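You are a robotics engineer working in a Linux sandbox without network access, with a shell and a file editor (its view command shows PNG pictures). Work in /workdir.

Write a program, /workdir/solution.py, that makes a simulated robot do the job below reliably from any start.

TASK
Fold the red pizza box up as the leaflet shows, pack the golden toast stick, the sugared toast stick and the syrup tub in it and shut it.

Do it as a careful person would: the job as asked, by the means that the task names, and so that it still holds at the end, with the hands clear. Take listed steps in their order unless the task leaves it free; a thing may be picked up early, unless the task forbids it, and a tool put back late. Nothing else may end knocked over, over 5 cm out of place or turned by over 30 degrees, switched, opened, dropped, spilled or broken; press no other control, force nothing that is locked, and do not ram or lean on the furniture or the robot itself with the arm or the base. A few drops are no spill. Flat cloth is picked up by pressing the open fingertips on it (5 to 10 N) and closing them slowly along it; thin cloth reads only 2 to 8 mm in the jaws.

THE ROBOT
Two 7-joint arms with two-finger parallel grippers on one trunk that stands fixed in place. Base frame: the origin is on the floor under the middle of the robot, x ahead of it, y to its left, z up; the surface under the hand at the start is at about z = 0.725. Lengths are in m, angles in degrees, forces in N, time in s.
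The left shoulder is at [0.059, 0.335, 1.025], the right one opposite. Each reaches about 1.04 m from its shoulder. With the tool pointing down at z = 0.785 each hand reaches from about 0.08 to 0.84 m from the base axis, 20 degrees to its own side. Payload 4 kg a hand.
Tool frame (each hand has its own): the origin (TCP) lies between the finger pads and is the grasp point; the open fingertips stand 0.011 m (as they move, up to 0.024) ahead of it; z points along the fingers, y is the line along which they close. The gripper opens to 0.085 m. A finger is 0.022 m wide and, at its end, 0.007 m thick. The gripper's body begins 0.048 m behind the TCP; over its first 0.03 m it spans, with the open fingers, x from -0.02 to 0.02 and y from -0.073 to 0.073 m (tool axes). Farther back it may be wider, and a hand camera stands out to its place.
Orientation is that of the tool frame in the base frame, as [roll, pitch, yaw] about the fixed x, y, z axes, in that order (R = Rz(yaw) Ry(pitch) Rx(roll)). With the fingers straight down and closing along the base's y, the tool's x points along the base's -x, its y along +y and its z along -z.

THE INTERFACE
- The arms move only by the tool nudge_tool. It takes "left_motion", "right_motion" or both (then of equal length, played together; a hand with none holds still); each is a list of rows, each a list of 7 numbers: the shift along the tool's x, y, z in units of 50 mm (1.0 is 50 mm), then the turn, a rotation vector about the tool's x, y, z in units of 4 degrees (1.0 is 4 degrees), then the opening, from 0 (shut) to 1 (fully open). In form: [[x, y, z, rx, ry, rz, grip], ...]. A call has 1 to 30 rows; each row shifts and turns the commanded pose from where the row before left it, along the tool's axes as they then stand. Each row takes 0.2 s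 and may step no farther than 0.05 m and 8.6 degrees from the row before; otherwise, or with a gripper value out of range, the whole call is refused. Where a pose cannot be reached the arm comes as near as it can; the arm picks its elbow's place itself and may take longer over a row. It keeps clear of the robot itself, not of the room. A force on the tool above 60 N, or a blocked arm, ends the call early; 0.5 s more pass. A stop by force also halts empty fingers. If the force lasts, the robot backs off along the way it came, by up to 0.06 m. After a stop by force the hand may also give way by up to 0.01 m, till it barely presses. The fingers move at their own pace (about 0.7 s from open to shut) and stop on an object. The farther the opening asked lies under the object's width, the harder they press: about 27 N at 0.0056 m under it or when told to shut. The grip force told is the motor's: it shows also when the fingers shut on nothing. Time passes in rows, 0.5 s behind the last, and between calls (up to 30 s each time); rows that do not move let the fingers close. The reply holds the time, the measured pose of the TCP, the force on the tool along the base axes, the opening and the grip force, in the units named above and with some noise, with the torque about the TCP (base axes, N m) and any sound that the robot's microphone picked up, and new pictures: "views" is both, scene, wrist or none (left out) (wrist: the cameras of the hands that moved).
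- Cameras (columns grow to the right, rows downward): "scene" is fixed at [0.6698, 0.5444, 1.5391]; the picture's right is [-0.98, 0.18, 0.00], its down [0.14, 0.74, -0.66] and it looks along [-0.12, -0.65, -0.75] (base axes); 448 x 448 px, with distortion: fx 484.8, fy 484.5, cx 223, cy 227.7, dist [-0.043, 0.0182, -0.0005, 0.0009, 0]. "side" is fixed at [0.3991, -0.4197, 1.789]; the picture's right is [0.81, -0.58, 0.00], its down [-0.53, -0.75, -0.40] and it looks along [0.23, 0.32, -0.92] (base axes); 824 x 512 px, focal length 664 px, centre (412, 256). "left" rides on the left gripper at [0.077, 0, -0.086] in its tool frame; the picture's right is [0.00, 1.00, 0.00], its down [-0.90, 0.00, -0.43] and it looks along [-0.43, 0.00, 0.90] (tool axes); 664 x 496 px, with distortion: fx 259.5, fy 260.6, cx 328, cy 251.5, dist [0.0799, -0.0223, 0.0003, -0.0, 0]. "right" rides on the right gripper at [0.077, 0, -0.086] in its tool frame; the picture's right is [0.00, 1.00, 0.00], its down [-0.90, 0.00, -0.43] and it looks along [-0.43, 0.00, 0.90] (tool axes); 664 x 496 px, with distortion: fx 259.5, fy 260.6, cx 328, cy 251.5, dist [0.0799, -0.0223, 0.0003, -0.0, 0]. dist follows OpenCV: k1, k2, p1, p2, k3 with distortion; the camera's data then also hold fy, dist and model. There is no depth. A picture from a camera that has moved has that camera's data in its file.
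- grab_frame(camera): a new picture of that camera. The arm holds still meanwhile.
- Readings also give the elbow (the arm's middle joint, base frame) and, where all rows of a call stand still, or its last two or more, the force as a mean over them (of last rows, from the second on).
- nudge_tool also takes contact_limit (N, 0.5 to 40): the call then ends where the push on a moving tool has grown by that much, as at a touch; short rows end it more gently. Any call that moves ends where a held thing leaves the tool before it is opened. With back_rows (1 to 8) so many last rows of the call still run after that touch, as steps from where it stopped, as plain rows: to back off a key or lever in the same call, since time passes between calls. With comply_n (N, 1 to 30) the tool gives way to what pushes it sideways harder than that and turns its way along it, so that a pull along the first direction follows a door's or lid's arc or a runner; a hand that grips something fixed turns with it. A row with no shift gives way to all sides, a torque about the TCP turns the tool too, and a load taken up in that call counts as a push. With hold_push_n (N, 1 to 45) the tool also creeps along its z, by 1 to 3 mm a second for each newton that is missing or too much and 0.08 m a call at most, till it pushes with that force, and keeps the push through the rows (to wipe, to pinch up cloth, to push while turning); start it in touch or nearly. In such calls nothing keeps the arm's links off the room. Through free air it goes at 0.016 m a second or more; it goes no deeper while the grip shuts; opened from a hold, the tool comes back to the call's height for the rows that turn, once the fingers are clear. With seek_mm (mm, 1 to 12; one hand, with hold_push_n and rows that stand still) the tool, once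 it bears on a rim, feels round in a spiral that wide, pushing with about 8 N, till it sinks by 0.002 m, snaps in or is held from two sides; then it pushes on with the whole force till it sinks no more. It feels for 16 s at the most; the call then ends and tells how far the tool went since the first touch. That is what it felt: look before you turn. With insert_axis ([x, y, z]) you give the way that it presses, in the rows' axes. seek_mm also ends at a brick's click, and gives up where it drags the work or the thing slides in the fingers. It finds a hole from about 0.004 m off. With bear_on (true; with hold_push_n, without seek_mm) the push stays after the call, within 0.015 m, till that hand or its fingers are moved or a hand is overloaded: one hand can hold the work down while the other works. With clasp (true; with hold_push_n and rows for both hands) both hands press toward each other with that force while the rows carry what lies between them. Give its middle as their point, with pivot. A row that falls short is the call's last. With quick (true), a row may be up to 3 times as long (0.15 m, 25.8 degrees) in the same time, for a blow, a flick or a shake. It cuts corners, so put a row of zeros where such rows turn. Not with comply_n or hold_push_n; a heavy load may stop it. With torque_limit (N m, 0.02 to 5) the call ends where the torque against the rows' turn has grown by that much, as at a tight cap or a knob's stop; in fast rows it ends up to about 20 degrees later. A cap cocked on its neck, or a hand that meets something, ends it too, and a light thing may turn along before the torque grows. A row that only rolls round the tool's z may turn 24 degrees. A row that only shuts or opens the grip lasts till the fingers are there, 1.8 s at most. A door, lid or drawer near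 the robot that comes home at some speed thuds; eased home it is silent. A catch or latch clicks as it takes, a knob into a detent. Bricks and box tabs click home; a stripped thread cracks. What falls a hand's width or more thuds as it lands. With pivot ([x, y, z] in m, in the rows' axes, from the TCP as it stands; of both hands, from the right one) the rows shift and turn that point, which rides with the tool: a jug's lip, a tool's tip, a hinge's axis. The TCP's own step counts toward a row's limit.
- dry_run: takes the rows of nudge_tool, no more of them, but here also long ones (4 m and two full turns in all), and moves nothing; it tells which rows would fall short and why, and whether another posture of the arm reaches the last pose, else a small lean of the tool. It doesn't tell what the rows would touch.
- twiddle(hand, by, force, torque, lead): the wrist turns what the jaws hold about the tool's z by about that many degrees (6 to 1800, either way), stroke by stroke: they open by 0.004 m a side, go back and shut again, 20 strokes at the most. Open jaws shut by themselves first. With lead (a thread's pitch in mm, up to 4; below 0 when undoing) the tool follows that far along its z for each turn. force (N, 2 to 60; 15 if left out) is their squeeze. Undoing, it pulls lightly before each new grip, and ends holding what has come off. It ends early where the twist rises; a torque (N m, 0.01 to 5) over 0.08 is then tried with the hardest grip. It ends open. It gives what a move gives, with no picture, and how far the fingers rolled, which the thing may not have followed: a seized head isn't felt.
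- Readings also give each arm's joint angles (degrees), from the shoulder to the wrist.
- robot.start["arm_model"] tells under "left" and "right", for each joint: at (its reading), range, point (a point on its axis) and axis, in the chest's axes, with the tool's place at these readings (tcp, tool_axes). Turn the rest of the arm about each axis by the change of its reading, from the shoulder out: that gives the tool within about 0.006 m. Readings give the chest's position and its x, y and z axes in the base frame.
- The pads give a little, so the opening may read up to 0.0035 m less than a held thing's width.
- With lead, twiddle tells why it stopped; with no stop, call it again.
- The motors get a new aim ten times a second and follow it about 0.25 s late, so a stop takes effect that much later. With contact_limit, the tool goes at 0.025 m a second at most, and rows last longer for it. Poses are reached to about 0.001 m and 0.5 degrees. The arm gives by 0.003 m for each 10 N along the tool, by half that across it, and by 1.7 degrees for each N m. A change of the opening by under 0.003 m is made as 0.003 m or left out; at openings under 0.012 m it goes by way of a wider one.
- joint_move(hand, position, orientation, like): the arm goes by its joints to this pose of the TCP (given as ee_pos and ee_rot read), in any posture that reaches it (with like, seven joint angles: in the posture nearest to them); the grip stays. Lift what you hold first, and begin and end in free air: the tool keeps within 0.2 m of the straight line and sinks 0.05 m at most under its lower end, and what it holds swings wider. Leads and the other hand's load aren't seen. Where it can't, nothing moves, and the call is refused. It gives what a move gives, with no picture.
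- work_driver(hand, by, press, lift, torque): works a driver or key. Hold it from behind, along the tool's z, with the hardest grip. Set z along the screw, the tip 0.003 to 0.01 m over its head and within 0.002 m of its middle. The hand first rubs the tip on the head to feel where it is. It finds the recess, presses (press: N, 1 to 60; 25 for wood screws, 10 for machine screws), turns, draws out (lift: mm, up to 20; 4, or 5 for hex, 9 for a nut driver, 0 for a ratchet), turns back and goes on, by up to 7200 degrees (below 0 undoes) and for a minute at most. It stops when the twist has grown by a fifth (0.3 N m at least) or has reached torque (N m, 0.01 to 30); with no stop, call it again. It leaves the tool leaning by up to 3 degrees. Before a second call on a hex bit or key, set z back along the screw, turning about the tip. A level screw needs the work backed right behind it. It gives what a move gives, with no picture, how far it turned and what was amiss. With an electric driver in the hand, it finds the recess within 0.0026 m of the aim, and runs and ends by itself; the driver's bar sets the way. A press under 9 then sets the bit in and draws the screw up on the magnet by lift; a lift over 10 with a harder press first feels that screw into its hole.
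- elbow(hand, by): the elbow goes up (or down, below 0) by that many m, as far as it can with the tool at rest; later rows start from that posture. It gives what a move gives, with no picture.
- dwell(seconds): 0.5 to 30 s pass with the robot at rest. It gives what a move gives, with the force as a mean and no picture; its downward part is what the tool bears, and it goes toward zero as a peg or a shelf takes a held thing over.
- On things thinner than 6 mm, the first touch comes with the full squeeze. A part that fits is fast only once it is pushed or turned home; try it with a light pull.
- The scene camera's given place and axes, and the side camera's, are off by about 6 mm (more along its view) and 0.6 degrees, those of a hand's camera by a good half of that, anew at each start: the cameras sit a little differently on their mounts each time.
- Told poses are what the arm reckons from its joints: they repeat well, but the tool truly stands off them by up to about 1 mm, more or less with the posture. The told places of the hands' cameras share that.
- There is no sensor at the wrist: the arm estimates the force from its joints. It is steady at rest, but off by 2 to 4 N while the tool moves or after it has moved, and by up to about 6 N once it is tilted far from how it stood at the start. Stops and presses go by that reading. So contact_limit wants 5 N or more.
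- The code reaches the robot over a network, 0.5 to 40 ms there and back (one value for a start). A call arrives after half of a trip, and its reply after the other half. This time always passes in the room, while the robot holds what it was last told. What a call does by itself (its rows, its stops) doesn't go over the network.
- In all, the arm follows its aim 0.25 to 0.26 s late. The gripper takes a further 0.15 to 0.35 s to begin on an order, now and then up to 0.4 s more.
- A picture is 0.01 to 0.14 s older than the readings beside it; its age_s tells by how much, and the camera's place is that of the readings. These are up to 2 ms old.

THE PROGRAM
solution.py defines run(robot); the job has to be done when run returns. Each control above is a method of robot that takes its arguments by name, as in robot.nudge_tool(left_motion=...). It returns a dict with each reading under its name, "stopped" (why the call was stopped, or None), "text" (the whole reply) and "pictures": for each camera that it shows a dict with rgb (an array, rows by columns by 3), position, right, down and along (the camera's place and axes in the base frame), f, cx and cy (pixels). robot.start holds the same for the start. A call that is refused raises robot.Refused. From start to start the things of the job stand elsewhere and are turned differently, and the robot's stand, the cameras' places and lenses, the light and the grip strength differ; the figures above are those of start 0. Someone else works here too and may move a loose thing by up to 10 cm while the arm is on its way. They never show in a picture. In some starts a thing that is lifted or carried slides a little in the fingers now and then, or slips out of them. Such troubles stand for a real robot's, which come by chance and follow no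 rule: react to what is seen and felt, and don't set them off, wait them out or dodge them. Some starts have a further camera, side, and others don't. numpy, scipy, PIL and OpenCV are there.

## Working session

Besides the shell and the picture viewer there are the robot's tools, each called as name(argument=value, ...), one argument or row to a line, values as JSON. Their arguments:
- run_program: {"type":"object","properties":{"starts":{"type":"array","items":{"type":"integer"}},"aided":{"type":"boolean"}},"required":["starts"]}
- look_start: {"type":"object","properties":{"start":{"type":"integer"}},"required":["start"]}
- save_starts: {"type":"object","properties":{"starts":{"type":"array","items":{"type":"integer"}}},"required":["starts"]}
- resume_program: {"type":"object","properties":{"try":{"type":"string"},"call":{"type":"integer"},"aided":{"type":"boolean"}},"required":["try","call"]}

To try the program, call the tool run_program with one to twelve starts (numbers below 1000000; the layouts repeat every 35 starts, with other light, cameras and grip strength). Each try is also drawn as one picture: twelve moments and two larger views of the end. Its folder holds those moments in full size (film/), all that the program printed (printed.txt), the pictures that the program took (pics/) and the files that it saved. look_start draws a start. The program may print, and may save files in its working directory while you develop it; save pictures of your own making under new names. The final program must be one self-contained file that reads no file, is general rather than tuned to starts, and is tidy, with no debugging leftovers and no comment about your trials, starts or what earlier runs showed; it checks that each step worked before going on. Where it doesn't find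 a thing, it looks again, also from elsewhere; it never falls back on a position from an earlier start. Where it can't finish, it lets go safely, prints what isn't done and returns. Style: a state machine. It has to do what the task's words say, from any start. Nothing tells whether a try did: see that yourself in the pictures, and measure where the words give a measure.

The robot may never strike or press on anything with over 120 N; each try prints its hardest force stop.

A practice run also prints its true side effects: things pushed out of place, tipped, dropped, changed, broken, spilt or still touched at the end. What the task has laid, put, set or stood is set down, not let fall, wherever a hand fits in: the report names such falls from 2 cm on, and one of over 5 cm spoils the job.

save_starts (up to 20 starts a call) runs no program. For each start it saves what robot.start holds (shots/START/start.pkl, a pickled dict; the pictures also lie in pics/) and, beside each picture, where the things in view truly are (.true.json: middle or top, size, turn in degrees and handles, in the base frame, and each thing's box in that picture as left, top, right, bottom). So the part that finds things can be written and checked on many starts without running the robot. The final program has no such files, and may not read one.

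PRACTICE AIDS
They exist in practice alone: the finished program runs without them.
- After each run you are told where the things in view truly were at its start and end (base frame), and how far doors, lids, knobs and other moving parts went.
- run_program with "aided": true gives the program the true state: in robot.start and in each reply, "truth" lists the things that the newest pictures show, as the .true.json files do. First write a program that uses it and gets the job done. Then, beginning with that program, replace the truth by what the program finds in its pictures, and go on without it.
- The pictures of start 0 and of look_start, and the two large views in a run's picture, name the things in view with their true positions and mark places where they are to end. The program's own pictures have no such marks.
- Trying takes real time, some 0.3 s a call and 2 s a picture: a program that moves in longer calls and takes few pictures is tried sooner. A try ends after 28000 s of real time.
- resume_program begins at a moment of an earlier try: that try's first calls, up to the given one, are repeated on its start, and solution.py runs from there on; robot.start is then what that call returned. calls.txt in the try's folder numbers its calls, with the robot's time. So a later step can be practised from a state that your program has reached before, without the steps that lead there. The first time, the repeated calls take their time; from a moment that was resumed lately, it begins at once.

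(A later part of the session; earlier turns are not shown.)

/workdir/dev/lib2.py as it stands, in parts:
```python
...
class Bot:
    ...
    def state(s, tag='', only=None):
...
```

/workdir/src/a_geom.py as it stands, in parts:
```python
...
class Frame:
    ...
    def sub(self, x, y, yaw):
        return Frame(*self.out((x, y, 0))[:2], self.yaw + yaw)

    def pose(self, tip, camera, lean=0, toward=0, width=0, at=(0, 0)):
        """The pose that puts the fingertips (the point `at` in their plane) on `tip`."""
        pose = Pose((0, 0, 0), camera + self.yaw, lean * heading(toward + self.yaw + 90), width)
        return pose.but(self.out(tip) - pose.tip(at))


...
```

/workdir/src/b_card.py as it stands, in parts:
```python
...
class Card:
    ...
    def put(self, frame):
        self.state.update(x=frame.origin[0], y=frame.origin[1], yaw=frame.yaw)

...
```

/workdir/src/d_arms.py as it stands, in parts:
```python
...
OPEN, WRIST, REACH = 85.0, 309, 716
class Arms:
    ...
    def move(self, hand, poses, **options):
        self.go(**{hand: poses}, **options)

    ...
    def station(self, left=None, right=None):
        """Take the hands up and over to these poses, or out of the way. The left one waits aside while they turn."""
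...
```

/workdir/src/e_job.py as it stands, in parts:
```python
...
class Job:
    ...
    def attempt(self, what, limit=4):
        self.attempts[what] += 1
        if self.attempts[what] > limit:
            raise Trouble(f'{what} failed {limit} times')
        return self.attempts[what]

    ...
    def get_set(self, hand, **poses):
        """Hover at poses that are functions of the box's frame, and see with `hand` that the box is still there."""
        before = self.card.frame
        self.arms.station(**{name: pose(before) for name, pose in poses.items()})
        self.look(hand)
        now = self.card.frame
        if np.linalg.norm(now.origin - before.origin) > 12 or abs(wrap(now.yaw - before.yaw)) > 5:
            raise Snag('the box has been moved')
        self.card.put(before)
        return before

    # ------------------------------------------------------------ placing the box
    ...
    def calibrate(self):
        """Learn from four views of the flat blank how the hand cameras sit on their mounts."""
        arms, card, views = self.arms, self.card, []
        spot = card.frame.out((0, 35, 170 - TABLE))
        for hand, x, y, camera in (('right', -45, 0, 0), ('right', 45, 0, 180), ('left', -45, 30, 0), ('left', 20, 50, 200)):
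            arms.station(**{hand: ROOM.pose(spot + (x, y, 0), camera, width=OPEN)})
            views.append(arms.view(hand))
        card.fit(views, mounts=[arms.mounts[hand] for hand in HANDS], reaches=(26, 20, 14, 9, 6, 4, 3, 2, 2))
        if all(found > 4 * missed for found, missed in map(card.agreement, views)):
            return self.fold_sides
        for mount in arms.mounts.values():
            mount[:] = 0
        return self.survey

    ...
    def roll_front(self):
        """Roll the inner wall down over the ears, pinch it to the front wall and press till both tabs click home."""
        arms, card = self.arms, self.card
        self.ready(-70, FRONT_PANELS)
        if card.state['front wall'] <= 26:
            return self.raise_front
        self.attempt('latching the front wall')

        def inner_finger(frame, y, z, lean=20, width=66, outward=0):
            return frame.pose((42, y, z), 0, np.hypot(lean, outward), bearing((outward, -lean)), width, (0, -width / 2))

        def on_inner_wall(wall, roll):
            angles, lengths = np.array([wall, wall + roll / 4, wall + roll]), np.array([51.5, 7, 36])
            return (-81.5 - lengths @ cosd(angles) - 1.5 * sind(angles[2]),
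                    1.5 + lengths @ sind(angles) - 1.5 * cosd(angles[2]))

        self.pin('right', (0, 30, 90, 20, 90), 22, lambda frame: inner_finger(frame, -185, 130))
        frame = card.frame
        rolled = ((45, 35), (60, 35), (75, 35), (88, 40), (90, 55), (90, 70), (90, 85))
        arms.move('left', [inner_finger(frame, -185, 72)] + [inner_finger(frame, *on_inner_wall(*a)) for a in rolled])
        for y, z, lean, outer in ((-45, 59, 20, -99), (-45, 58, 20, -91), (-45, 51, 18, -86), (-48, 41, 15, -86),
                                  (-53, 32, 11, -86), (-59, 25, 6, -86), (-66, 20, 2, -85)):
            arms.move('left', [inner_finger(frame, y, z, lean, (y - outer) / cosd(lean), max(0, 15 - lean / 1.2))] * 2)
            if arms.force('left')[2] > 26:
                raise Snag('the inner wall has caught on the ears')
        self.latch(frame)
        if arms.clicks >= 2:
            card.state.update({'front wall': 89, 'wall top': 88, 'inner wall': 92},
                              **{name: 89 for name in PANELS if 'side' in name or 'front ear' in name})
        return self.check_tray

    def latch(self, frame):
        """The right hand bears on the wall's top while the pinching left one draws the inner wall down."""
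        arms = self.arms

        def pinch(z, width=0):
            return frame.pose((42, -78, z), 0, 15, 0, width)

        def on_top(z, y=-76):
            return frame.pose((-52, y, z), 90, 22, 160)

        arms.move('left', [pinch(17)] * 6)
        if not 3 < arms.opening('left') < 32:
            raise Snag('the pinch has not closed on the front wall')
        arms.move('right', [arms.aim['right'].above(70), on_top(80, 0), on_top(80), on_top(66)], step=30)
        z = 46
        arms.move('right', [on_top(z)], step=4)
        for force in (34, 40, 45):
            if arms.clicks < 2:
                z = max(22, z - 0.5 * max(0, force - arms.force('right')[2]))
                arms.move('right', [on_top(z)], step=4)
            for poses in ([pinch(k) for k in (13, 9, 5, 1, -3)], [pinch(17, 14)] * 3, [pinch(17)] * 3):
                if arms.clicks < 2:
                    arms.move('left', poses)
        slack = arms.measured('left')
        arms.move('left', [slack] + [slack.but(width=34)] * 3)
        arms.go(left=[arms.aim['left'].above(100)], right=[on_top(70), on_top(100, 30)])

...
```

```bash
cd /workdir; cat src/a_geom.py src/b_card.py
```

```text
"""Fold the red pizza box, pack two toast sticks and a syrup tub in it, and shut it.

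Lengths are in mm and angles in degrees. The box's own frame has its origin on the table under the middle
of the base, y toward the lid and z up. Card springs back, so free-standing panels are creased well past
square. One hand pins the card while the other folds; the hand cameras check every step.
"""
import re
from collections import Counter
from itertools import product

import cv2
import numpy as np
from scipy.spatial.transform import Rotation

HANDS = ('left', 'right')
OTHER = {'left': 'right', 'right': 'left'}
TABLE = 725.0


class Snag(Exception):
    """A step went amiss and is to be begun anew."""


class Trouble(Exception):
    """The job cannot be carried through."""


# ---------------------------------------------------------------- geometry

def sind(a):
    return np.sin(np.radians(a))


def cosd(a):
    return np.cos(np.radians(a))


def wrap(a, middle=0):
    return (a - middle + 180) % 360 - 180 + middle


def heading(a):
    return np.array([cosd(a), sind(a), 0.0])


def bearing(v):
    return np.degrees(np.arctan2(v[1], v[0]))


def turn(rotvec):
    return Rotation.from_rotvec(np.array(rotvec, float), degrees=True).as_matrix()


def tip_ahead(width):
    """How far the fingertips stand ahead of the TCP at this opening."""
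    return np.sqrt(57 ** 2 - (width / 2 - 6) ** 2) - 32.8


class Pose:
    """A hand's TCP, the bearing of its camera side, its lean from the vertical (a rotation vector) and its opening."""

    def __init__(self, p, bearing, lean, width):
        self.p, self.lean = np.array(p, float), np.array(lean, float)
        self.bearing, self.width = float(bearing), float(width)
        self.R = turn(self.lean) @ turn((0, 0, self.bearing)) @ np.diag([1.0, -1.0, -1.0])

    @classmethod
    def from_axes(cls, p, R, width):
        axis = np.cross(R[:, 2], (0, 0, 1))
        size = np.linalg.norm(axis)
        lean = axis / max(size, 1e-9) * np.degrees(np.arctan2(size, -R[2, 2]))
        return cls(p, bearing(turn(-lean) @ R[:, 0]), lean, width)

    def toward(self, other, t):
        return Pose(self.p + (other.p - self.p) * t, self.bearing + (other.bearing - self.bearing) * t,
                    self.lean + (other.lean - self.lean) * t, other.width)

    def but(self, shift=(0, 0, 0), width=None):
        return Pose(self.p + shift, self.bearing, self.lean, self.width if width is None else width)

    def above(self, height):
        """This pose, lifted if need be till the fingertips are `height` over the table."""
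        return self.but((0, 0, max(0, TABLE + height - self.tip()[2])))

    def tip(self, at=(0, 0)):
        return self.p + self.R @ (at[0], at[1], tip_ahead(self.width))


class Frame:
    """A frame that lies on the table."""

    def __init__(self, x, y, yaw):
        self.origin, self.yaw, self.R = np.array([x, y, TABLE]), yaw, turn((0, 0, yaw))

    def out(self, p):
        return self.origin + np.asarray(p, float) @ self.R.T

    def into(self, p):
        return (np.asarray(p, float) - self.origin) @ self.R

    def sub(self, x, y, yaw):
        return Frame(*self.out((x, y, 0))[:2], self.yaw + yaw)

    def pose(self, tip, camera, lean=0, toward=0, width=0, at=(0, 0)):
        """The pose that puts the fingertips (the point `at` in their plane) on `tip`."""
        pose = Pose((0, 0, 0), camera + self.yaw, lean * heading(toward + self.yaw + 90), width)
        return pose.but(self.out(tip) - pose.tip(at))


ROOM = Frame(0, 0, 0)


# ---------------------------------------------------------------- pictures

class View:
    """One picture and its camera, whose told place and axes are off by its `mount` and by the arm's `slack`."""

    def __init__(self, name, picture, mount=np.zeros(6)):
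        self.name, self.mount, self.slack = name, mount, np.zeros(6)
        self.rgb = np.asarray(picture['rgb'], np.float32)
        self.told_place = np.array(picture['position']) * 1000
        self.told_axes = Rotation.from_matrix([picture[k] for k in ('right', 'down', 'along')]).as_matrix()
        self.focal = np.array([picture['f'], picture.get('fy', picture['f'])])
        self.centre = np.array([picture['cx'], picture['cy']])
        self.dist = picture.get('dist', np.zeros(5))
        r, g, b = cv2.split(cv2.GaussianBlur(self.rgb, (0, 0), 0.7))
        self.redness = (r + np.minimum(b, g + 12)) / 2 - g
        self.red_share = self.redness / (r + 8)
        self.dull = np.float32(r - b < 0.22 * np.percentile(r - b, 80))  # the gripper, the floor, the slate
        self.red = (1 - self.dull) * np.clip((self.red_share - 0.13) / 0.08, -1, 1)

    def against_wood(self):
        """Each pixel's warmth, yellowness and lightness, as logarithms, relative to those of the table's wood."""
        logs = np.log(cv2.GaussianBlur(self.rgb, (0, 0), 0.8) + 8)
        tones = np.dstack([logs[..., 0] - logs[..., 2], logs[..., 1] - logs[..., 2], logs.mean(-1)])
        pixels = self.project(table_grid((600, 0), 280, 8, TABLE))
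        table = self.sample(tones, pixels)
        wood = self.shows(pixels) & (table[..., 0] > 0.25) & (self.sample(self.red, pixels) < -0.4)
        return tones - np.median(table[wood], 0) if wood.any() else tones

    def camera(self):
        shift, twist = np.split(self.mount + self.slack, 2)
        return self.told_place + shift @ self.told_axes, turn(twist) @ self.told_axes

    def project(self, points):
        place, axes = self.camera()
        c = (points - place) @ axes.T
        x, y = np.moveaxis(c[..., :2] / np.maximum(c[..., 2:], 1), -1, 0)
        k1, k2, p1, p2, k3 = self.dist
        rr = np.minimum(x * x + y * y, 2.6)
        k = 1 + rr * (k1 + rr * (k2 + rr * k3))
        bent = np.stack([x * k + 2 * p1 * x * y + p2 * (rr + 2 * x * x),
                         y * k + 2 * p2 * x * y + p1 * (rr + 2 * y * y)], -1)
        return bent * self.focal + self.centre

    def shows(self, pixels, border=3):
        return ((pixels >= border) & (pixels < np.array(self.rgb.shape[1::-1]) - border)).all(-1)

    @staticmethod
    def sample(image, pixels):
        return cv2.remap(image, np.clip(pixels, -9, 9999).astype(np.float32), None, cv2.INTER_LINEAR)


def table_grid(centre, half, cell, z):
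    """Points of a square, level grid; rows run along y and columns along x."""
    steps = np.arange(-round(half / cell), round(half / cell) + 1) * cell
    x, y = np.meshgrid(centre[0] + steps, centre[1] + steps)
    return np.dstack([x, y, np.full_like(x, z, float)])


def spun(image, angle):
    """A grid image turned about its middle, from x toward y."""
    middle = (image.shape[0] - 1) / 2
    return cv2.warpAffine(image, cv2.getRotationMatrix2D((middle, middle), -float(angle), 1), image.shape[:2])


def best_match(evidence, template, angles):
    """The highest correlation of the turned template with the evidence: (score, row, column, angle)."""
    found = []
    for angle in angles:
        score = cv2.filter2D(evidence, -1, spun(template, angle), borderType=cv2.BORDER_CONSTANT)
        row, column = np.unravel_index(score.argmax(), score.shape)
        found.append((score[row, column], row, column, angle))
    return max(found)


# ---------------------------------------------------------------- the card

CARD = 3.0
SIDES = {-1: 'left', 1: 'right'}
ENDS = {-1: 'front', 1: 'back'}
MOUNT_SPREAD, SLACK_SPREAD = (4, 4, 6, 0.35, 0.35, 0.35), (0.7, 0.7, 0.7, 0.1, 0.1, 0.1)


class Panel:
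    """A convex piece of the flat blank. Its outline begins with the two ends of its crease."""

    def __init__(self, parent, outline):
        self.parent = parent
        corners = np.c_[np.array(outline, float), np.zeros(len(outline))]
        runs = np.roll(corners, -1, 0) - corners
        lengths = np.linalg.norm(runs, axis=1)
        normals = np.cross(runs / lengths[:, None], (0, 0, 1))
        normals *= np.sign((corners[0] - corners.mean(0)) @ normals[0])
        self.hinge, self.axis = corners[0] + (0, 0, CARD / 2), np.cross((0, 0, 1), normals[0])
        self.planes = np.r_[[(0, 0, 1), (0, 0, -1)], normals]
        self.offsets = np.r_[CARD, 0, (corners * normals).sum(1)]
        self.red_planes = np.arange(len(self.planes)) < (3 if parent else 99)
        self.edges = np.concatenate([np.full(max(1, int(n / 5)), i) for i, n in enumerate(lengths)])
        shares = np.concatenate([(np.arange(n) + 1) / (n + 1) for n in np.bincount(self.edges)])
        self.rim = corners[self.edges] + shares[:, None] * runs[self.edges]
        self.rim_normals = normals[self.edges]


def cut_blank():
    def strip(parent, y0, x0, y1, x1):
        return Panel(parent, [(-x0, y0), (x0, y0), (x1, y1), (-x1, y1)])

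    panels = {'base': strip(None, -81.5, 76.5, 81.5, 76.5),
              'front wall': strip('base', -81.5, 78.5, -133, 78.5),
              'wall top': strip('front wall', -133, 73.5, -140, 73.5),
              'inner wall': strip('wall top', -140, 73.5, -188, 71.5),
              'back wall': strip('base', 81.5, 77, 133, 77),
              'lid': strip('back wall', 133, 71.5, 286, 71.5),
              'flap': strip('lid', 286, 67, 328, 56)}
    side = np.array([(76.5, -78.5), (76.5, 78.5), (127.5, 78.5), (127.5, -78.5)])
    ear = np.array([(79.5, 78.5), (125.7, 78.5), (125.7, 117), (116.3, 137.2), (79.5, 137.2)])
    wing = np.array([(71.5, 139), (71.5, 279), (115, 263), (115, 187), (106, 169), (96, 154.4), (85, 144)])
    tab = np.array([(25, -188), (59, -188), (57, -191), (27, -191)])
    for s, name in SIDES.items():
        panels[f'{name} tab'] = Panel('inner wall', tab * (s, 1))
        panels[f'{name} side'] = Panel('base', side * (s, 1))
        panels[f'{name} wing'] = Panel('lid', wing * (s, 1))
        for t, end in ENDS.items():
            panels[f'{name} {end} ear'] = Panel(f'{name} side', ear * (s, t))
    for panel in panels.values():
        if panel.parent:
            child = panel.hinge - (0, 0, CARD / 2)
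            parent = panels[panel.parent]
            parent.red_planes |= np.abs(parent.planes @ child - parent.offsets) < 0.1
    return panels


PANELS = cut_blank()


class Card:
    """The box as it is believed to be: `state` holds its x, y and yaw and the fold of each panel."""

    def __init__(self, x, y, yaw):
        self.state = {'x': x, 'y': y, 'yaw': yaw, **dict.fromkeys(PANELS, 0.0)}

    @property
    def frame(self):
        return Frame(self.state['x'], self.state['y'], self.state['yaw'])

    def put(self, frame):
        self.state.update(x=frame.origin[0], y=frame.origin[1], yaw=frame.yaw)

    def placed(self):
        """Each panel's turn and shift, from the flat blank to the room."""
        frame = self.frame
        places = {None: (frame.R, frame.origin)}
        for name, panel in PANELS.items():
            R, shift = places[panel.parent]
            fold = turn(panel.axis * self.state[name])
            places[name] = R @ fold, shift + R @ (panel.hinge - fold @ panel.hinge)
        return places

    def cast(self, eye, targets):
        """For the rays from the eye through the targets (depth 1): the depth of the first hit, and whether it is red."""
        depth, red = np.full(len(targets), np.inf), np.zeros(len(targets), bool)
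        places = self.placed()
        for name, panel in PANELS.items():
            R, shift = places[name]
            rate = (targets - eye) @ R @ panel.planes.T
            t = (panel.offsets - panel.planes @ ((eye - shift) @ R)) / np.where(rate == 0, 1e-9, rate)
            entries = np.where(rate < 0, t, -np.inf)
            enter = entries.max(1)
            hit = (enter < np.where(rate >= 0, t, np.inf).min(1)) & (enter < depth)
            depth[hit], red[hit] = enter[hit], panel.red_planes[entries.argmax(1)[hit]]
        return depth, red

    def borders(self, view):
        """The points at which this view should show a red face end: panel names, places on the blank, normals."""
        eye, places = view.camera()[0], self.placed()
        names, flat, points, normals = [], [], [], []
        for name, panel in PANELS.items():
            R, shift = places[name]
            near = CARD * (((eye - shift) @ R)[2] > CARD / 2)
            creased = panel.red_planes[2 + panel.edges]
            rim = np.r_[panel.rim + (0, 0, near), panel.rim[creased] + (0, 0, CARD - near)]
            rays = rim @ R.T + shift - eye
            outward = np.r_[panel.rim_normals, panel.rim_normals[creased]] @ R.T
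            across = np.cross(rays, np.cross(outward, R[:, 2]))
            across *= np.sign((across * outward).sum(1, keepdims=True))
            across /= np.linalg.norm(across, axis=1, keepdims=True) + 1e-9
            names += [name] * len(rim)
            flat.append(rim), points.append(rays + eye), normals.append(across)
        names, flat, points, normals = np.array(names), np.vstack(flat), np.vstack(points), np.vstack(normals)
        pixel = np.linalg.norm(points - eye, axis=1, keepdims=True) / view.focal[0]
        depth, red = self.cast(eye, np.vstack([points + k * pixel * normals for k in (-0.3, -2.5, 0.7, 2.2)]))
        depth, red = depth.reshape(4, -1), red.reshape(4, -1)
        keep = red[0] & red[1] & ~red[2] & ~red[3] & (depth[0] > 0.985) & view.shows(view.project(points))
        return names[keep], flat[keep], normals[keep]

    def locate(self, names, flat):
        points, places = np.zeros_like(flat), self.placed()
        for name in set(names):
            points[names == name] = flat[names == name] @ places[name][0].T + places[name][1]
        return points

    def observe(self, view, reach):
        """Seek each border within `reach` pixels of where it should be."""
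        names, flat, normals = self.borders(view)
        if not len(names):
            return None
        points = self.locate(names, flat)
        pixels = view.project(points)
        along = view.project(points + np.cross(points - view.camera()[0], normals) / 300) - pixels
        across = along[:, ::-1] * (1, -1) / np.linalg.norm(along, axis=1, keepdims=True)
        across *= np.sign((across * (view.project(points + normals) - pixels)).sum(1, keepdims=True))
        steps = np.arange(-reach - 3, reach + 3.1, 0.5)
        lines = pixels[:, None] + steps[None, :, None] * across[:, None]
        redness, share = view.sample(view.redness, lines), view.sample(view.red_share, lines)
        inner, outer = slice(0, -12), slice(12, None)
        fall = np.maximum(redness[:, 4:-8] - redness[:, 8:-4], 0)
        real = (share[:, inner] > 0.15) & (redness[:, 9:-3] < 0.62 * redness[:, inner]) & view.shows(lines[:, outer], 0)
        offsets = steps[6:-6]
        best = (fall * real * np.exp(-(offsets / (reach + 1)) ** 2)).argmax(1)
        near = np.abs(offsets - offsets[best][:, None]) <= 1.01
        weight = near * fall ** 2 + 1e-9
        offset = (weight * offsets).sum(1) / weight.sum(1)
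        hidden = view.sample(view.dull, lines[:, [len(steps) // 2 - 5, len(steps) // 2 + 6]]).max(1) > 0.5
        return {'names': names, 'flat': flat, 'across': across, 'seen': pixels + offset[:, None] * across,
                'found': real[np.arange(len(best)), best], 'offset': offset, 'hidden': hidden}

    def fit(self, views, folds=(), mounts=(), reaches=(20, 12, 7, 4, 3, 2), without=()):
        """Fit the box's place, the named folds and the given camera mounts to the red borders in the views."""
        slots = [(self.state, key, 30) for key in ('x', 'y', 'yaw')] + [(self.state, name, 5) for name in folds]
        if mounts:
            slots += [(mount, i, spread) for mount in mounts for i, spread in enumerate(MOUNT_SPREAD)]
            slots += [(view.slack, i, spread) for view in views for i, spread in enumerate(SLACK_SPREAD)]
        prior = np.array([store[key] if store is self.state else 0 for store, key, _ in slots])
        stiffness = 1 / np.array([spread for _, _, spread in slots]) ** 2
        for reach in reaches:
            sightings = [(view, seen) for view in views if (seen := self.observe(view, reach))]
            if not sightings:
                return
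            for _, seen in sightings:
                seen['found'] &= ~np.isin(seen['names'], without)

            def misses():
                return np.concatenate([((s['seen'] - view.project(self.locate(s['names'], s['flat']))) * s['across'])
                                       .sum(1)[s['found']] for view, s in sightings])

            miss, slopes = misses(), []
            for store, key, _ in slots:
                store[key] += 0.05
                slopes.append((miss - misses()) / 0.05)
                store[key] -= 0.05
            slopes, step = np.array(slopes).T, np.zeros(len(slots))
            pull = stiffness * (prior - [store[key] for store, key, _ in slots])
            for scale in (0.6, 0.4, 0.25, 0.25):
                weighted = slopes.T / (1 + ((miss - slopes @ step) / (scale * reach)) ** 2) ** 2
                step = np.linalg.solve(weighted @ slopes + np.diag(stiffness), weighted @ miss + pull)
            for (store, key, _), change in zip(slots, step):
                store[key] += change

    def agreement(self, view, reach=2):
        """How many borders the view bears out, and how many it belies."""
        seen = self.observe(view, reach)
        return (seen['found'].sum(), (~seen['found'] & ~seen['hidden']).sum()) if seen else (0, 0)

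    def merit(self, view):
        """How well the box accounts for the view, by its borders and by the red that it covers."""
        covered = np.zeros(view.red.shape, np.uint8)
        for name, (R, shift) in list(self.placed().items())[1:]:
            outline = view.project((PANELS[name].rim + (0, 0, CARD / 2)) @ R.T + shift)
            cv2.fillPoly(covered, [np.int32(16 * outline)], 1, shift=4)
        found, missed = self.agreement(view, 3)
        return found - missed + view.red[covered > 0].sum() / 30

    def measure(self, view, folds):
        """Fit the box to one view, trying each of the named folds at every angle. Tell whether the fit is sound."""
        moving = list(folds)
        for name, panel in PANELS.items():
            moving += [name] * (panel.parent in moving)
        self.fit([view], without=moving)
        for _ in range(3):
            for name in folds:
                merits = {self.state[name]: self.merit(view) + 5}
                for angle in range(-23 if 'ear' in name else 1, 125, 4):
                    self.state[name] = angle
                    merits[angle] = self.merit(view)
                self.state[name] = max(merits, key=merits.get)
            bent = [name for name in PANELS if name in moving or abs(self.state[name]) > 5 or 'ear' in name]
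            self.fit([view], bent, reaches=(9, 6, 4, 3, 2))
            found, missed = self.agreement(view)
            if found > 8 * missed:
                break
        return found > 40 and found > 2.5 * missed

    def search(self, views, centre, half, turns):
        """Match the box's outline, as folded, anywhere near `centre` and at any of these yaws."""
        cell, frame = 5, self.frame
        grid = table_grid(centre, half + 340, cell, TABLE + CARD)
        evidence = np.zeros(grid.shape[:2], np.float32)
        for view in views:
            pixels = view.project(grid)
            evidence += view.shows(pixels) * view.sample(view.red, pixels)
        own = frame.out(table_grid((0, 0), 360, cell, CARD))
        red = np.isfinite(self.cast(views[0].camera()[0], own.reshape(-1, 3))[0]).reshape(own.shape[:2]).astype(np.float32)
        template = 2 * red - cv2.dilate(red, np.ones((11, 11)))
        score, row, column, yaw = best_match(evidence, template, turns)
        self.state.update(x=grid[row, column, 0], y=grid[row, column, 1], yaw=float(yaw))
        return score / red.sum()
```

```bash
cd /workdir; cat src/c_food.py src/d_arms.py; cat dev/shim.py dev/build.py
```

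```text
# ---------------------------------------------------------------- the food

SLATE = 8.0
SLATE_HALVES = np.array([100, 60])
CLEAR, FAINT = 0.19, 0.09  # how much a thing must stand out from what is round it


def find_slate(views):
    """The slate's frame: a dark, neutral oblong with wood all round it."""
    grid = table_grid((600, 130), 440, 5, TABLE + SLATE)
    evidence = np.zeros(grid.shape[:2], np.float32)
    for view in views:
        pixels = view.project(grid)
        warmth, _, light = np.moveaxis(view.sample(view.against_wood(), pixels), -1, 0)
        slate = (warmth < -0.2) & (light < -0.05) & (light > -1.1)
        wood = (np.abs(warmth) < 0.15) & (light > -0.8)
        evidence += view.shows(pixels) * (slate * 1.0 - wood) / len(views)
    beyond = (np.abs(table_grid((0, 0), 150, 5, 0)[..., :2]) - SLATE_HALVES).max(-1)
    inside, round_it = beyond <= 0, (beyond > 0) & (beyond <= 20)
    template = (inside / inside.sum() - round_it / round_it.sum()).astype(np.float32)
    score, row, column, yaw = best_match(evidence, template, range(0, 180, 5))
    return Frame(*grid[row, column, :2], yaw) if score > 0.6 else None


class Food:
    """A thing to pack. On slate, wood or red card, a golden one is yellower than what is round it, a pale one lighter."""

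    def __init__(self, name, length, width, golden, seen_at, grip, berth, push=0):
        self.name, self.length, self.width, self.golden, self.seen_at = name, length, width, golden, seen_at
        self.grip, self.berth, self.push = grip, berth, push
        self.round = length == width
        self.frame, self.floor, self.packed = None, SLATE, False
        if self.round:
            self.normals = np.array([heading(a) for a in range(0, 360, 30)])
            self.rim = self.normals * width / 2
        else:
            sides = [((x, s * width / 2, 0), (0, s, 0)) for s in (-1, 1) for x in np.linspace(-36, 36, 7)]
            ends = [((s * length / 2, y, 0), (s, 0, 0)) for s in (-1, 1) for y in (-4, 4)]
            self.rim, self.normals = np.array(sides + ends).transpose(1, 0, 2)

    def find(self, view, area, halves, least):
        """Seek the thing in an oblong area: a patch of its shape and hue that stands out all along its rim."""
        warmth, yellowness, light = np.moveaxis(view.against_wood(), -1, 0)
        tint = yellowness if self.golden else light - (warmth + yellowness) / 3
        hue = yellowness > 0.06 if self.golden else (yellowness < 0.06) & (warmth < 0.05) & (light > -0.5)
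        cell = 2
        grid = table_grid((0, 0), max(halves) + self.length / 2 + 12, cell, self.floor + self.seen_at)
        pixels = view.project(area.out(grid))
        outer = cv2.GaussianBlur(np.where(view.shows(pixels), view.sample(tint, pixels), 3), (0, 0), 0.8)
        inner = np.where(view.sample(np.float32(hue), pixels) > 0.3, outer, -3)
        rows, columns = np.nonzero((np.abs(grid[..., :2]) <= halves).all(-1) & (self.round | (inner > -3)))
        found = [(-1, 0, 0, 0)]
        for yaw in ([0] if self.round else range(0, 180, 4)) if len(rows) else ():
            ins, outs = (np.rint((self.rim + gap * self.normals) @ turn((0, 0, yaw)).T / cell).astype(int)
                         for gap in (-6, 8))
            steps = [inner[rows + a[1], columns + a[0]] - outer[rows + b[1], columns + b[0]] for a, b in zip(ins, outs)]
            contrast = np.partition(steps, 1, axis=0)[1]
            best = contrast.argmax()
            found.append((contrast[best], *grid[rows[best], columns[best], :2], yaw))
        self.contrast, *place = max(found)
        if self.contrast < least:
            return False
        self.frame = area.sub(*place)
        ring = view.project(self.frame.out(self.rim + 11 * self.normals + (0, 0, self.floor)))[None]
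        if np.median(view.sample(view.red, ring)) > 0:
            self.floor = CARD
        else:
            self.floor = SLATE if (view.sample(warmth, ring) < -0.25).mean() > 0.25 else 0.0
        self.centre_on(view, tint)
        return True

    def centre_on(self, view, tint):
        """Fit the thing's rim to where its tint falls off."""
        steps = np.arange(-9, 9.1, 0.5)
        lines = self.rim[:, None] + steps[:, None] * self.normals[:, None] + (0, 0, self.floor + self.seen_at)
        rates = np.c_[self.normals[:, :2], np.radians(np.cross(self.rim, self.normals)[:, 2]), np.ones(len(self.rim))]
        for _ in range(3):
            values = view.sample(tint, view.project(self.frame.out(lines)))
            fall = np.maximum(values[:, :-6] - values[:, 6:], 1e-3) ** 4
            self.frame = self.frame.sub(*np.linalg.lstsq(rates, fall @ steps[3:-3] / fall.sum(1), 1e-6)[0][:3])


def order_of_food():
    """The food in packing order, each with its gentle grip and its berth along the box's x."""
    return [Food('golden toast stick', 94, 27, golden=True, seen_at=12, grip=25, berth=-28),
            Food('sugared toast stick', 94, 27, golden=False, seen_at=17, grip=25, berth=14, push=-19),
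            Food('syrup tub', 46, 46, golden=False, seen_at=28, grip=41, berth=37)]


# ---------------------------------------------------------------- the arms

MIDDLE_BEARING = {'left': 330, 'right': 30}  # each wrist turns about 180 degrees to either side of this
HOME_JOINTS = [-10, 25, -35, 90, 15, 70, 0]
OPEN, WRIST, REACH = 85.0, 309, 716


class Arms:
    """Takes the hands through poses, and keeps what they feel, hear and see."""

    def __init__(self, robot):
        self.robot, self.reading, self.clicks = robot, robot.start, 0
        self.aim = {hand: self.measured(hand, OPEN) for hand in HANDS}
        self.shoulder = {hand: 1000 * np.add(robot.start['chest position'], robot.start['arm_model'][hand]['point'][1])
                         for hand in HANDS}
        self.mounts = {camera: np.zeros(6) for camera in (*HANDS, 'scene')}

    def measured(self, hand, width=None):
        R = Rotation.from_euler('xyz', self.reading[f'{hand}_ee_rot'], degrees=True).as_matrix()
        pose = Pose.from_axes(1000 * np.array(self.reading[f'{hand}_ee_pos']), R,
                              self.aim[hand].width if width is None else width)
        return Pose(pose.p, wrap(pose.bearing, MIDDLE_BEARING[hand]), pose.lean, pose.width)

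    def opening(self, hand):
        return 1000 * self.reading[f'{hand}_gripper_width']

    def squeeze(self, hand):
        return self.reading[f'{hand}_finger_force']

    def force(self, hand):
        return np.array(self.reading[f'{hand}_force'])

    def view(self, camera):
        self.go(left=[self.aim['left']])
        return View(camera, self.robot.grab_frame(camera=camera)['pictures'][camera], self.mounts[camera])

    def within_reach(self, hand, pose):
        """The pose, leant about its fingertips toward the shoulder as far as the arm's length asks."""
        axis = heading(bearing(self.shoulder[hand] - pose.p) + 90)
        for extra in range(35):
            leant = Pose(pose.p, wrap(pose.bearing, MIDDLE_BEARING[hand]), pose.lean + extra * axis, pose.width)
            leant = leant.but(pose.tip() - leant.tip())
            if np.linalg.norm(leant.p - WRIST * leant.R[:, 2] - self.shoulder[hand]) < REACH:
                break
        return leant

    def rows_through(self, stations, step, spin):
        """The pairs of poses, row by row, from the present aim through the stations."""
        path = [[self.aim[hand] for hand in HANDS]]
        for ends in stations:
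            pairs = list(zip(path[-1], ends))
            size = max(max(np.linalg.norm(b.p - a.p) / step,
                           np.hypot(np.linalg.norm(b.lean - a.lean), b.bearing - a.bearing) / spin) for a, b in pairs)
            count = max(1, int(np.ceil(size - 1e-6)))
            path += [[a.toward(b, (i + 1) / count) for a, b in pairs] for i in range(count)]
        return path

    def go(self, left=(), right=(), step=45, spin=7.6, carrying=False):
        """Take both hands through their poses together; a hand with none holds still."""
        tracks = [[self.within_reach(hand, pose) for pose in poses] or [self.aim[hand]]
                  for hand, poses in zip(HANDS, (left, right))]
        stations = [[track[min(k, len(track) - 1)] for track in tracks] for k in range(max(map(len, tracks)))]
        halts = 0
        while stations:
            path = self.rows_through(stations, step, spin)
            done = min(30, len(path) - 1)
            self.reading = self.robot.nudge_tool(**{
                f'{hand}_motion': [self.row(a[i], b[i]) for a, b in zip(path[:done], path[1:])]
                for i, hand in enumerate(HANDS)})
            text, stopped = self.reading['text'], self.reading['stopped']
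            self.clicks += text.count('click')
            self.aim, stations = dict(zip(HANDS, path[done])), path[done + 1:]
            if 'out of reach' in text:
                self.aim = {hand: self.measured(hand) for hand in HANDS}
                raise Snag('a pose is out of reach')
            if stopped:
                row = re.search(r'stopped in row (\d+)', text)
                done = min(done, int(row.group(1))) if row else done
                self.aim = {hand: self.measured(hand, pose.width) for hand, pose in zip(HANDS, path[done])}
                stations, halts = path[done:], halts + 1
                if carrying or halts > 4 or 'left the tool' not in stopped:
                    raise Snag(stopped)
            if 'leant on' in text:
                raise Snag('an arm touched something')

    @staticmethod
    def row(a, b):
        twist = Rotation.from_matrix(a.R.T @ b.R).as_rotvec(degrees=True)
        return [float(value) for value in (*(a.R.T @ (b.p - a.p) / 50), *(twist / 4), b.width / OPEN)]

    def move(self, hand, poses, **options):
        self.go(**{hand: poses}, **options)

    def bearing_down(self, hand, pose, force):
        """The pose, sunk so that the springy arm will bear down with this force, but no more than it may lag."""
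        room = 25 - (self.measured(hand).p - pose.p)[2]
        return pose.but((0, 0, -max(0, min(0.6 * (force - self.force(hand)[2]), room))))

    def press(self, hand, pose, force):
        """From a pose that just touches, bear down with about this force."""
        self.move(hand, [pose.but((0, 0, z)) for z in (10, 5, 1, -3, -0.4 * force)])
        if self.force(hand)[2] < force - 3:
            self.move(hand, [self.bearing_down(hand, self.aim[hand], force)])

    def rise(self, height=100):
        self.go(*([pose.but((0, 0, 12 * (pose.tip()[2] < TABLE + 20))), pose.above(height)]
                  for pose in self.aim.values()))

    def release(self):
        """Open whichever hand holds something, where it stands."""
        holding = {hand: 1 < self.opening(hand) and self.squeeze(hand) > 1 for hand in HANDS}
        self.go(*([self.measured(hand, min(OPEN, self.opening(hand) + 14) if holding[hand] else None)] * 4
                  for hand in HANDS))

    def withdraw(self):
        """Draw each hand back along its fingers, and then away from the other."""
        drawn = [pose.but(-100 * pose.R[:, 2]) for pose in self.aim.values()]
        self.go(*([pose, pose.but((0, y, 0)).above(200)] for pose, y in zip(drawn, (60, -60))))

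    def home(self):
        """Give both arms the posture in which their wrists have the most room to turn."""
        self.rise(260)
        for hand, y in zip(HANDS, (230, -230)):
            pose = ROOM.pose((450, y, 260), MIDDLE_BEARING[hand], width=self.aim[hand].width)
            orientation = Rotation.from_matrix(pose.R).as_euler('xyz', degrees=True)
            self.reading = self.robot.joint_move(hand=hand, position=(pose.p / 1000).tolist(),
                                                 orientation=orientation.tolist(), like=HOME_JOINTS)
            self.aim[hand] = self.measured(hand) if self.reading['stopped'] else pose

    def station(self, left=None, right=None):
        """Take the hands up and over to these poses, or out of the way. The left one waits aside while they turn."""
        self.rise()
        right = right or ROOM.pose((330, -420, 260), 0)
        line = max(self.aim['right'].p[1], right.p[1]) + 300

        def aside(pose):
            return pose if pose.p[1] >= line else pose.but((0, line - pose.p[1], 0)).above(175)

        left = left or aside(ROOM.pose((430, 150, 200), 360, width=self.aim['left'].width))
        self.go(left=[aside(self.aim['left']), aside(left), left, left], right=[self.aim['right'], right])
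        self.aim = {hand: pose.but(self.measured(hand).p - pose.p) for hand, pose in self.aim.items()}




# ======================= dev shim (not part of the final program)
import builtins, pickle, itertools, traceback, time, os
from scipy.spatial import cKDTree
np.set_printoptions(precision=1, suppress=True, linewidth=200)
_log = open('log.txt', 'w')
def print(*a):
    _log.write(' '.join(str(x) for x in a)+'\n'); _log.flush()
def _boxes(w):
    g=w/85; t=tip_ahead(w); w=w/2; k=63+10*g
    B=[(-11,11,w,w+7,t-12,t),(-11,11,w,w+14,t-40,t-12),(-19,19,w+3,w+24,t-55,t-36),(-19,19,10,(w+24+k)/2,-45,t-50),(-19,19,10,k,-72,-42)]
    B+= [(a,b,-d,-c,e,f) for a,b,c,d,e,f in B]
    B+=[(-20,20,-38,38,-80,-48),(-40,40,-40,40,-260,-80),(-50,50,-50,50,-350,-260),(-60,-35,-23,23,-125,-85),(60,100,-20,20,-118,-82),(35,85,-46,46,-165,-128)]
    return B
_C={}
def _cl(w):
    w=round(w/8.5)*8.5
    if w not in _C:
        P=[]
        for a,b,c,d,e,f in _boxes(w):
            G=np.array(list(itertools.product(*[np.linspace(u,v,max(2,int((v-u)/8)+2)) for u,v in((a,b),(c,d),(e,f))])))
            G=G[(G[:,0]==a)|(G[:,0]==b)|(G[:,1]==c)|(G[:,1]==d)|(G[:,2]==e)|(G[:,2]==f)]
            if (a,b,c,d) in((-40,40,-40,40),(-50,50,-50,50)): G[:,:2]*=(b/np.maximum(np.hypot(G[:,0],G[:,1]),b))[:,None]
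            P.append(G)
        P=np.vstack(P); _C[w]=(P,cKDTree(P))
    return _C[w]
def _gap(a,b):
    if np.linalg.norm(a.p-b.p)>300: return 99,None,None
    A,T=_cl(a.width); B,_=_cl(b.width)
    d,i=T.query((B@b.R.T+b.p-a.p)@a.R,distance_upper_bound=30); j=d.argmin()
    return (round(d[j]),A[i[j]].round(),B[j].round()) if np.isfinite(d[j]) else (30,None,None)
_AB={'front wall':'FW','wall top':'WT','inner wall':'IW','back wall':'BW','lid':'L','flap':'LF','left side':'LS','right side':'RS','left wing':'LW','right wing':'RW','left front ear':'LFE','right front ear':'RFE','left back ear':'LBE','right back ear':'RBE'}
class _Proxy:
    def __init__(s, r, n0=0): s.r=r; s.start=r.start; s.Refused=r.Refused; s.n=n0; s.T={}; s.job=None; s.note(r.start)
    def note(s, res):
        s.fresh={}
        for t in res.get('truth') or []:
            n=t['name'].replace('red pizza box','').strip().replace('lid wing','wing').replace('lid flap','flap') or 'box'; s.T[n]=s.fresh[n]=t
    def __getattr__(s, name):
        def call(**kw):
            res=getattr(s.r,name)(**kw); s.n+=1; s.note(res); s.last=res
            extra=[l for l in res['text'].split('\n') if l and not l.startswith(('t:','left_','right_','chest','left joints','right joints','hardest','stops so'))]
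            if extra and name!='grab_frame': print('   !!',s.n,extra)
            return res
        return call
    def tline(s, only=None):
        T=s.fresh; out=[]
        if 'box' in T: t=T['box']; out.append('%.0f %.0f %.0f'%(t['centre'][0]*1000,t['centre'][1]*1000,t['yaw']%360)+(' tilt %s'%t['tilt'] if t['tilt'] else ''))
        return ' '.join(out+[f"{a}={T[n]['now']:.0f}" for n,a in _AB.items() if n in T and 'now' in T[n] and abs(T[n]['now'])>0.6])
_rows=Arms.rows_through
def _rows2(self,*a):
    path=_rows(self,*a); n=min(30,len(path)-1)
    g=min((_gap(*path[i]) for i in sorted({*range(1,n+1,3),n})),key=lambda v:v[0])
    if g[0]<11: print('   GAP',self.robot.n+1,*g)
    self._path=path[:n+1]
    return path
Arms.rows_through=_rows2
_go=Arms.go
def _go2(self,left=(),right=(),**kw):
    import sys
    fr=sys._getframe(1); names=[]
    while fr and len(names)<2:
        if fr.f_code.co_name not in('move','_go2','_view2'): names.append(fr.f_code.co_name)
        fr=fr.f_back
    try: _go(self,left,right,**kw)
    finally:
        P=self.robot; F=P.job.card.frame; o=[]
        for h,w in zip(HANDS,(left,right)):
            if len(w):
                m=self.measured(h); q=np.round(self.reading[h+'_joint angles']).astype(int); ez=self.reading[h+'_elbow'][2]
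                o.append(f"{h[0]} {F.into(m.tip()).round(0)} e{((m.p-self.aim[h].p)@F.R).round(0)} F{(self.force(h)@F.R).round(0)} w{self.opening(h):.0f}/{self.squeeze(h):.0f}"+(f' ELBOW {ez} {q}' if ez<1.12 else f' Q {q}' if abs(q[6])>165 or abs(q[5])>108 or abs(q[4])>160 else ''))
        def chain(h,pose):
            w=pose.p-309*pose.R[:,2]; e=1000*np.array(self.reading[h+'_elbow'])
            return np.linspace(e,w,16),np.linspace(w,pose.p-100*pose.R[:,2],11)
        (fl,hl),(fr_,hr)=chain('left',self.measured('left')),chain('right',self.measured('right'))
        dist=lambda A,B: np.linalg.norm(A[:,None]-B[None],axis=2).min()
        d=min(dist(fl,fr_),dist(fl,hr),dist(hl,fr_))
        if d<160: print(f'   ARM {P.n} {d:.0f}',[round(x) for x in (dist(fl,fr_),dist(fl,hr),dist(hl,fr_))],fl[0],fl[-1],fr_[0],fr_[-1])
        if names[0]!='view': print(f" [{P.n}] {self.reading['t']:.0f}s {'<'.join(names)}",' | '.join(o).replace('. ',' ').replace('.]',']'),'||',P.tline())
Arms.go=_go2
_view=Arms.view
def _view2(self,camera):
    v=_view(self,camera); P=self.robot
    v.tag=P.n
    pickle.dump((dict(P.job.card.state),P.fresh,{k:m.copy() for k,m in self.mounts.items()}),open(f'view_{P.n:03d}_{camera}.pkl','wb'))
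    return v
Arms.view=_view2
_measure=Card.measure
def _measure2(self,view,folds):
    t0=time.process_time(); ok=_measure(self,view,folds); T=_P.fresh; s=self.state; e=''
    if 'box' in T:
        t=T['box']; e='err %.1f %.1f %.1f'%(s['x']-t['centre'][0]*1000,s['y']-t['centre'][1]*1000,wrap(s['yaw']-t['yaw']))
    print(f"  SEE {view.tag} {view.name} {'ok' if ok else 'BAD'} {tuple(map(int,self.agreement(view)))} at {s['x']:.0f} {s['y']:.0f} {s['yaw']%360:.1f}",e,' '.join(f"{_AB[n]}={s[n]:.0f}"+(f"({T[n]['now']:.0f})" if n in T else '') for n in folds),'%.1fs'%(time.process_time()-t0))
    return ok
Card.measure=_measure2
_fit=Card.fit
def _fit2(self,views,*a,**k):
    _fit(self,views,*a,**k)
    if k.get('mounts'): print('  CAL',[tuple(map(int,self.agreement(v))) for v in views],[m.round(1).tolist() for m in k['mounts']])
Card.fit=_fit2
_find=Food.find
def _find2(self,view,area,halves,least):
    ok=_find(self,view,area,halves,least); t=_P.fresh.get(self.name); e=''
    if ok and t: e='err %.1f %.1f %.1f z %.0f'%(*(self.frame.origin[:2]-np.array(t['centre'][:2])*1000),wrap(2*(self.frame.yaw-t['yaw']))/2,t['centre'][2]*1000-725)
    print(f"  FOOD {view.tag} {self.name} {halves} {ok} c={self.contrast:.2f} floor {self.floor}",self.frame.origin[:2] if ok else '',e)
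    return ok
Food.find=_find2
def _run_states(self):
    while self.state:
        name=self.state.__name__
        print(f'== {name} @ {_P.n} t={self.arms.reading["t"]:.0f}')
        fr=lambda f: f and (*f.origin[:2],f.yaw)
        pickle.dump(dict(state=name,card=dict(self.card.state),slate=fr(self.slate),work=fr(self.work_place),turn=self.turning_place,attempts=dict(self.attempts),mounts=self.arms.mounts,clicks=self.arms.clicks,
            aim={h:(p.p,p.bearing,p.lean,p.width) for h,p in self.arms.aim.items()},food=[(fr(f.frame),f.floor,f.packed) for f in self.food],model=_P.start['arm_model']),open(f'job_{_P.n:03d}.pkl','wb'))
        if name==STOP_AT: return
        one=self.state
        def once():
            self.next=one(); return None
        once.__name__=name
        self.next=None; self.state=once; depth=sum(self.attempts.values())
        try: self.state=one; self.state=one()
        except Snag as snag:
            print(f'SNAG {name}: {snag}'); self.attempt('getting past snags',12); self.let_go()
Job.run=_run_states
def run(robot):
    global _P
    _P=_Proxy(robot, RESUME_N)
    try:
        d=pickle.loads(RESUME) if RESUME else None
        if d: _P.start=dict(robot.start,arm_model=d['model'])
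        job=_P.job=Job(_P)
        if d:
            fr=lambda t: t and Frame(*t)
            job.state=getattr(job,d['state']); job.card.state.update(d['card']); job.slate=fr(d['slate']); job.work_place=fr(d['work']); job.attempts.update(d['attempts']); job.turning_place=d['turn']
            job.arms.mounts=d['mounts']; job.arms.clicks=d['clicks']; job.arms.aim={h:Pose(*a) for h,a in d['aim'].items()}
            for f,(a,b,c) in zip(job.food,d['food']): f.frame,f.floor,f.packed=fr(a),b,c
        try: job.run(); print('DONE' if not job.state else 'STOPPED AT', job.state and job.state.__name__)
        except (Trouble, robot.Refused) as t:
            print('TROUBLE',t); job.let_go(); print(job.undone())
    except Exception: print(traceback.format_exc())
    builtins.print(open('log.txt').read().strip().split('\n')[-1])
_gauge=Job.gauge
def _gauge2(self,food):
    r=_gauge(self,food); t=_P.fresh.get(food.name)
    print('  GAUGE',r,'floor %.0f'%food.floor,t and 'err %.1f %.1f %.1f z %.0f tilt %s'%(*(food.frame.origin[:2]-np.array(t['centre'][:2])*1000),wrap(2*(food.frame.yaw-t['yaw']))/2,t['centre'][2]*1000-725,t.get('tilt')))
    return r
Job.gauge=_gauge2
#!/usr/bin/env python3
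"""build.py final | build.py [stop=state] [resume=run:call]"""
import sys,glob
o=dict(a.split('=') for a in sys.argv[1:] if '=' in a)
src=''.join(open(f).read() for f in sorted(glob.glob('/workdir/src/*.py')))
if 'final' not in sys.argv:
    blob,n=None,0
    if 'resume' in o:
        r,n=o['resume'].split(':'); n=int(n); blob=open(glob.glob(f'/workdir/runs/{r}*/job_{n:03d}.pkl')[0],'rb').read()
    src+=open('/workdir/dev/shim.py').read()+f"\nSTOP_AT={o.get('stop')!r}\nRESUME_N={n}\nRESUME={blob!r}\n"
if 'extra' in o: src+=open(o['extra']).read()
compile(src,'s','exec'); open('/workdir/solution.py','w').write(src)
```

```bash
cd /workdir; cat > tmp/ed.py <<'EOF'
import sys; sys.path.insert(0,'dev'); from sub import sub
sub('src/e_job.py',[
("""        for hand, x, y, camera in (('right', -45, 0, 0), ('right', 45, 0, 180), ('left', -45, 30, 0), ('left', 20, 50, 200)):
""","""        for hand, x, y, camera in (('right', -45, 0, 0), ('right', 45, 0, 180),
                                   ('left', -45, 30, 0), ('left', 20, 50, 200)):
"""),
("reaches=(26, 20, 14, 9, 6, 4, 3, 2, 2))","reaches=(26, 20, 14, 10, 7, 5, 4, 3))"),
("[pinch(17)] * 6)","[pinch(17)] * 10)"),
("""        before = self.card.frame
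        self.arms.station(**{name: pose(before) for name, pose in poses.items()})
""","""        before, believed = self.card.frame, dict(self.card.state)
        self.arms.station(**{name: pose(before) for name, pose in poses.items()})
"""),
("""        self.card.put(before)
        return before
""","""        self.card.state.update(believed)
        return before
"""),
("""        self.attempt('latching the front wall')

        def inner_finger""","""        self.attempt('getting at the front wall', 8)

        def inner_finger"""),
("""        frame = card.frame
        rolled = ((45, 35), (60, 35), (75, 35), (88, 40), (90, 55), (90, 70), (90, 85))
        arms.move('left', [inner_finger(frame, -185, 72)] + [inner_finger(frame, *on_inner_wall(*a)) for a in rolled])
        for y, z, lean, outer in ((-45, 59, 20, -99), (-45, 58, 20, -91), (-45, 51, 18, -86), (-48, 41, 15, -86),
                                  (-53, 32, 11, -86), (-59, 25, 6, -86), (-66, 20, 2, -85)):
""","""        frame, arms.clicks = card.frame, 0
        card.state.update({'front wall': 52, 'wall top': 20, 'inner wall': 66})
        if self.attempt('rolling the front wall') == 1:
            rolled = ((45, 35), (60, 35), (75, 35), (88, 40), (90, 55), (90, 70), (90, 85))
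            path = [(-185, 72), *(on_inner_wall(*angles) for angles in rolled), (-45, 59, 20, 57, 0)]
        else:  # a wall that has been rolled before stays hooked over, and is taken between the wide open fingers
            path = [(-85, 130, 45, OPEN), (-82, 90, 45, OPEN), (-28, 92, 45, OPEN), (-45, 72, 33, 52)]
        arms.move('left', [inner_finger(frame, *place) for place in path])
        for y, z, lean, outer in ((-45, 58, 20, -91), (-45, 51, 18, -86), (-48, 41, 15, -86), (-53, 32, 11, -86),
                                  (-59, 25, 6, -86), (-66, 20, 2, -85)):
"""),
("(-45, 59, 20, 57, 0)]","(-45, 59, 20, 57.5), (-45, 59, 20, 57.5)]"),
])
EOF
python3 tmp/ed.py; grep -n "rolled" -B3 -A12 src/e_job.py | sed -n 1,50p; ls runs | tail -20; dev/s 056_start12 | tail -40
```

```text
332-        frame, arms.clicks = card.frame, 0
333-        card.state.update({'front wall': 52, 'wall top': 20, 'inner wall': 66})
334-        if self.attempt('rolling the front wall') == 1:
335:            rolled = ((45, 35), (60, 35), (75, 35), (88, 40), (90, 55), (90, 70), (90, 85))
336:            path = [(-185, 72), *(on_inner_wall(*angles) for angles in rolled), (-45, 59, 20, 57.5), (-45, 59, 20, 57.5)]
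337:        else:  # a wall that has been rolled before stays hooked over, and is taken between the wide open fingers
338-            path = [(-85, 130, 45, OPEN), (-82, 90, 45, OPEN), (-28, 92, 45, OPEN), (-45, 72, 33, 52)]
339-        arms.move('left', [inner_finger(frame, *place) for place in path])
340-        for y, z, lean, outer in ((-45, 58, 20, -91), (-45, 51, 18, -86), (-48, 41, 15, -86), (-53, 32, 11, -86),
341-                                  (-59, 25, 6, -86), (-66, 20, 2, -85)):
342-            arms.move('left', [inner_finger(frame, y, z, lean, (y - outer) / cosd(lean), max(0, 15 - lean / 1.2))] * 2)
343-            if arms.force('left')[2] > 26:
344-                raise Snag('the inner wall has caught on the ears')
345-        self.latch(frame)
346-        if arms.clicks >= 2:
347-            card.state.update({'front wall': 89, 'wall top': 88, 'inner wall': 92},
348-                              **{name: 89 for name in PANELS if 'side' in name or 'front ear' in name})
349-        return self.check_tray
050_start31
050_start6
050_start7
050_start8
051_start2
052_start7
053_start2
053_start9
054_start7
055_start7
056_start10
056_start11
056_start12
056_start13
056_start14
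056_start15
056_start16
056_start17
057_start12
058_start12
--- 056_start12
 surve@0 calib@9
     CAL [(244, 6), (219, 2), (237, 5), (194, 3)] [[2.5, -1.2, 4.4, 0.0, 0.3, -0.1], [0.5, -0.6, 4.8, 0.1, 0.1, -0.4]]
 sides@26 sides@62 sides@98 ears@103 ears@119 ears@138 front@142 front@165
     SNAG roll_front: the pinch has not closed on the front wall
 front@189
     SEE 193 right ok (197, 36) at 488 -185 182.8 err -1.4 0.2 -0.2 FW=69(51) IW=17(66) 5.1s
     SNAG roll_front: the pinch has not closed on the front wall
 front@212
     SEE 216 right ok (190, 33) at 484 -181 183.2 err -2.2 0.3 -0.8 FW=75(52) IW=11(66) 5.0s
     SNAG roll_front: the pinch has not closed on the front wall
 front@235
     SEE 239 right ok (197, 21) at 482 -178 183.6 err -2.2 -0.3 -0.4 FW=85(52) IW=-2(66) 1.7s
     SNAG roll_front: the pinch has not closed on the front wall
 front@259
     SEE 263 right ok (183, 28) at 479 -177 184.2 err -1.7 -0.0 -0.8 FW=86(52) IW=-4(66) 5.1s
     SEE 274 right ok (197, 29) at 505 -177 179.8 err -1.5 -0.1 -0.2 FW=87(52) IW=-6(66) 5.0s
     TROUBLE latching the front wall failed 4 times
```

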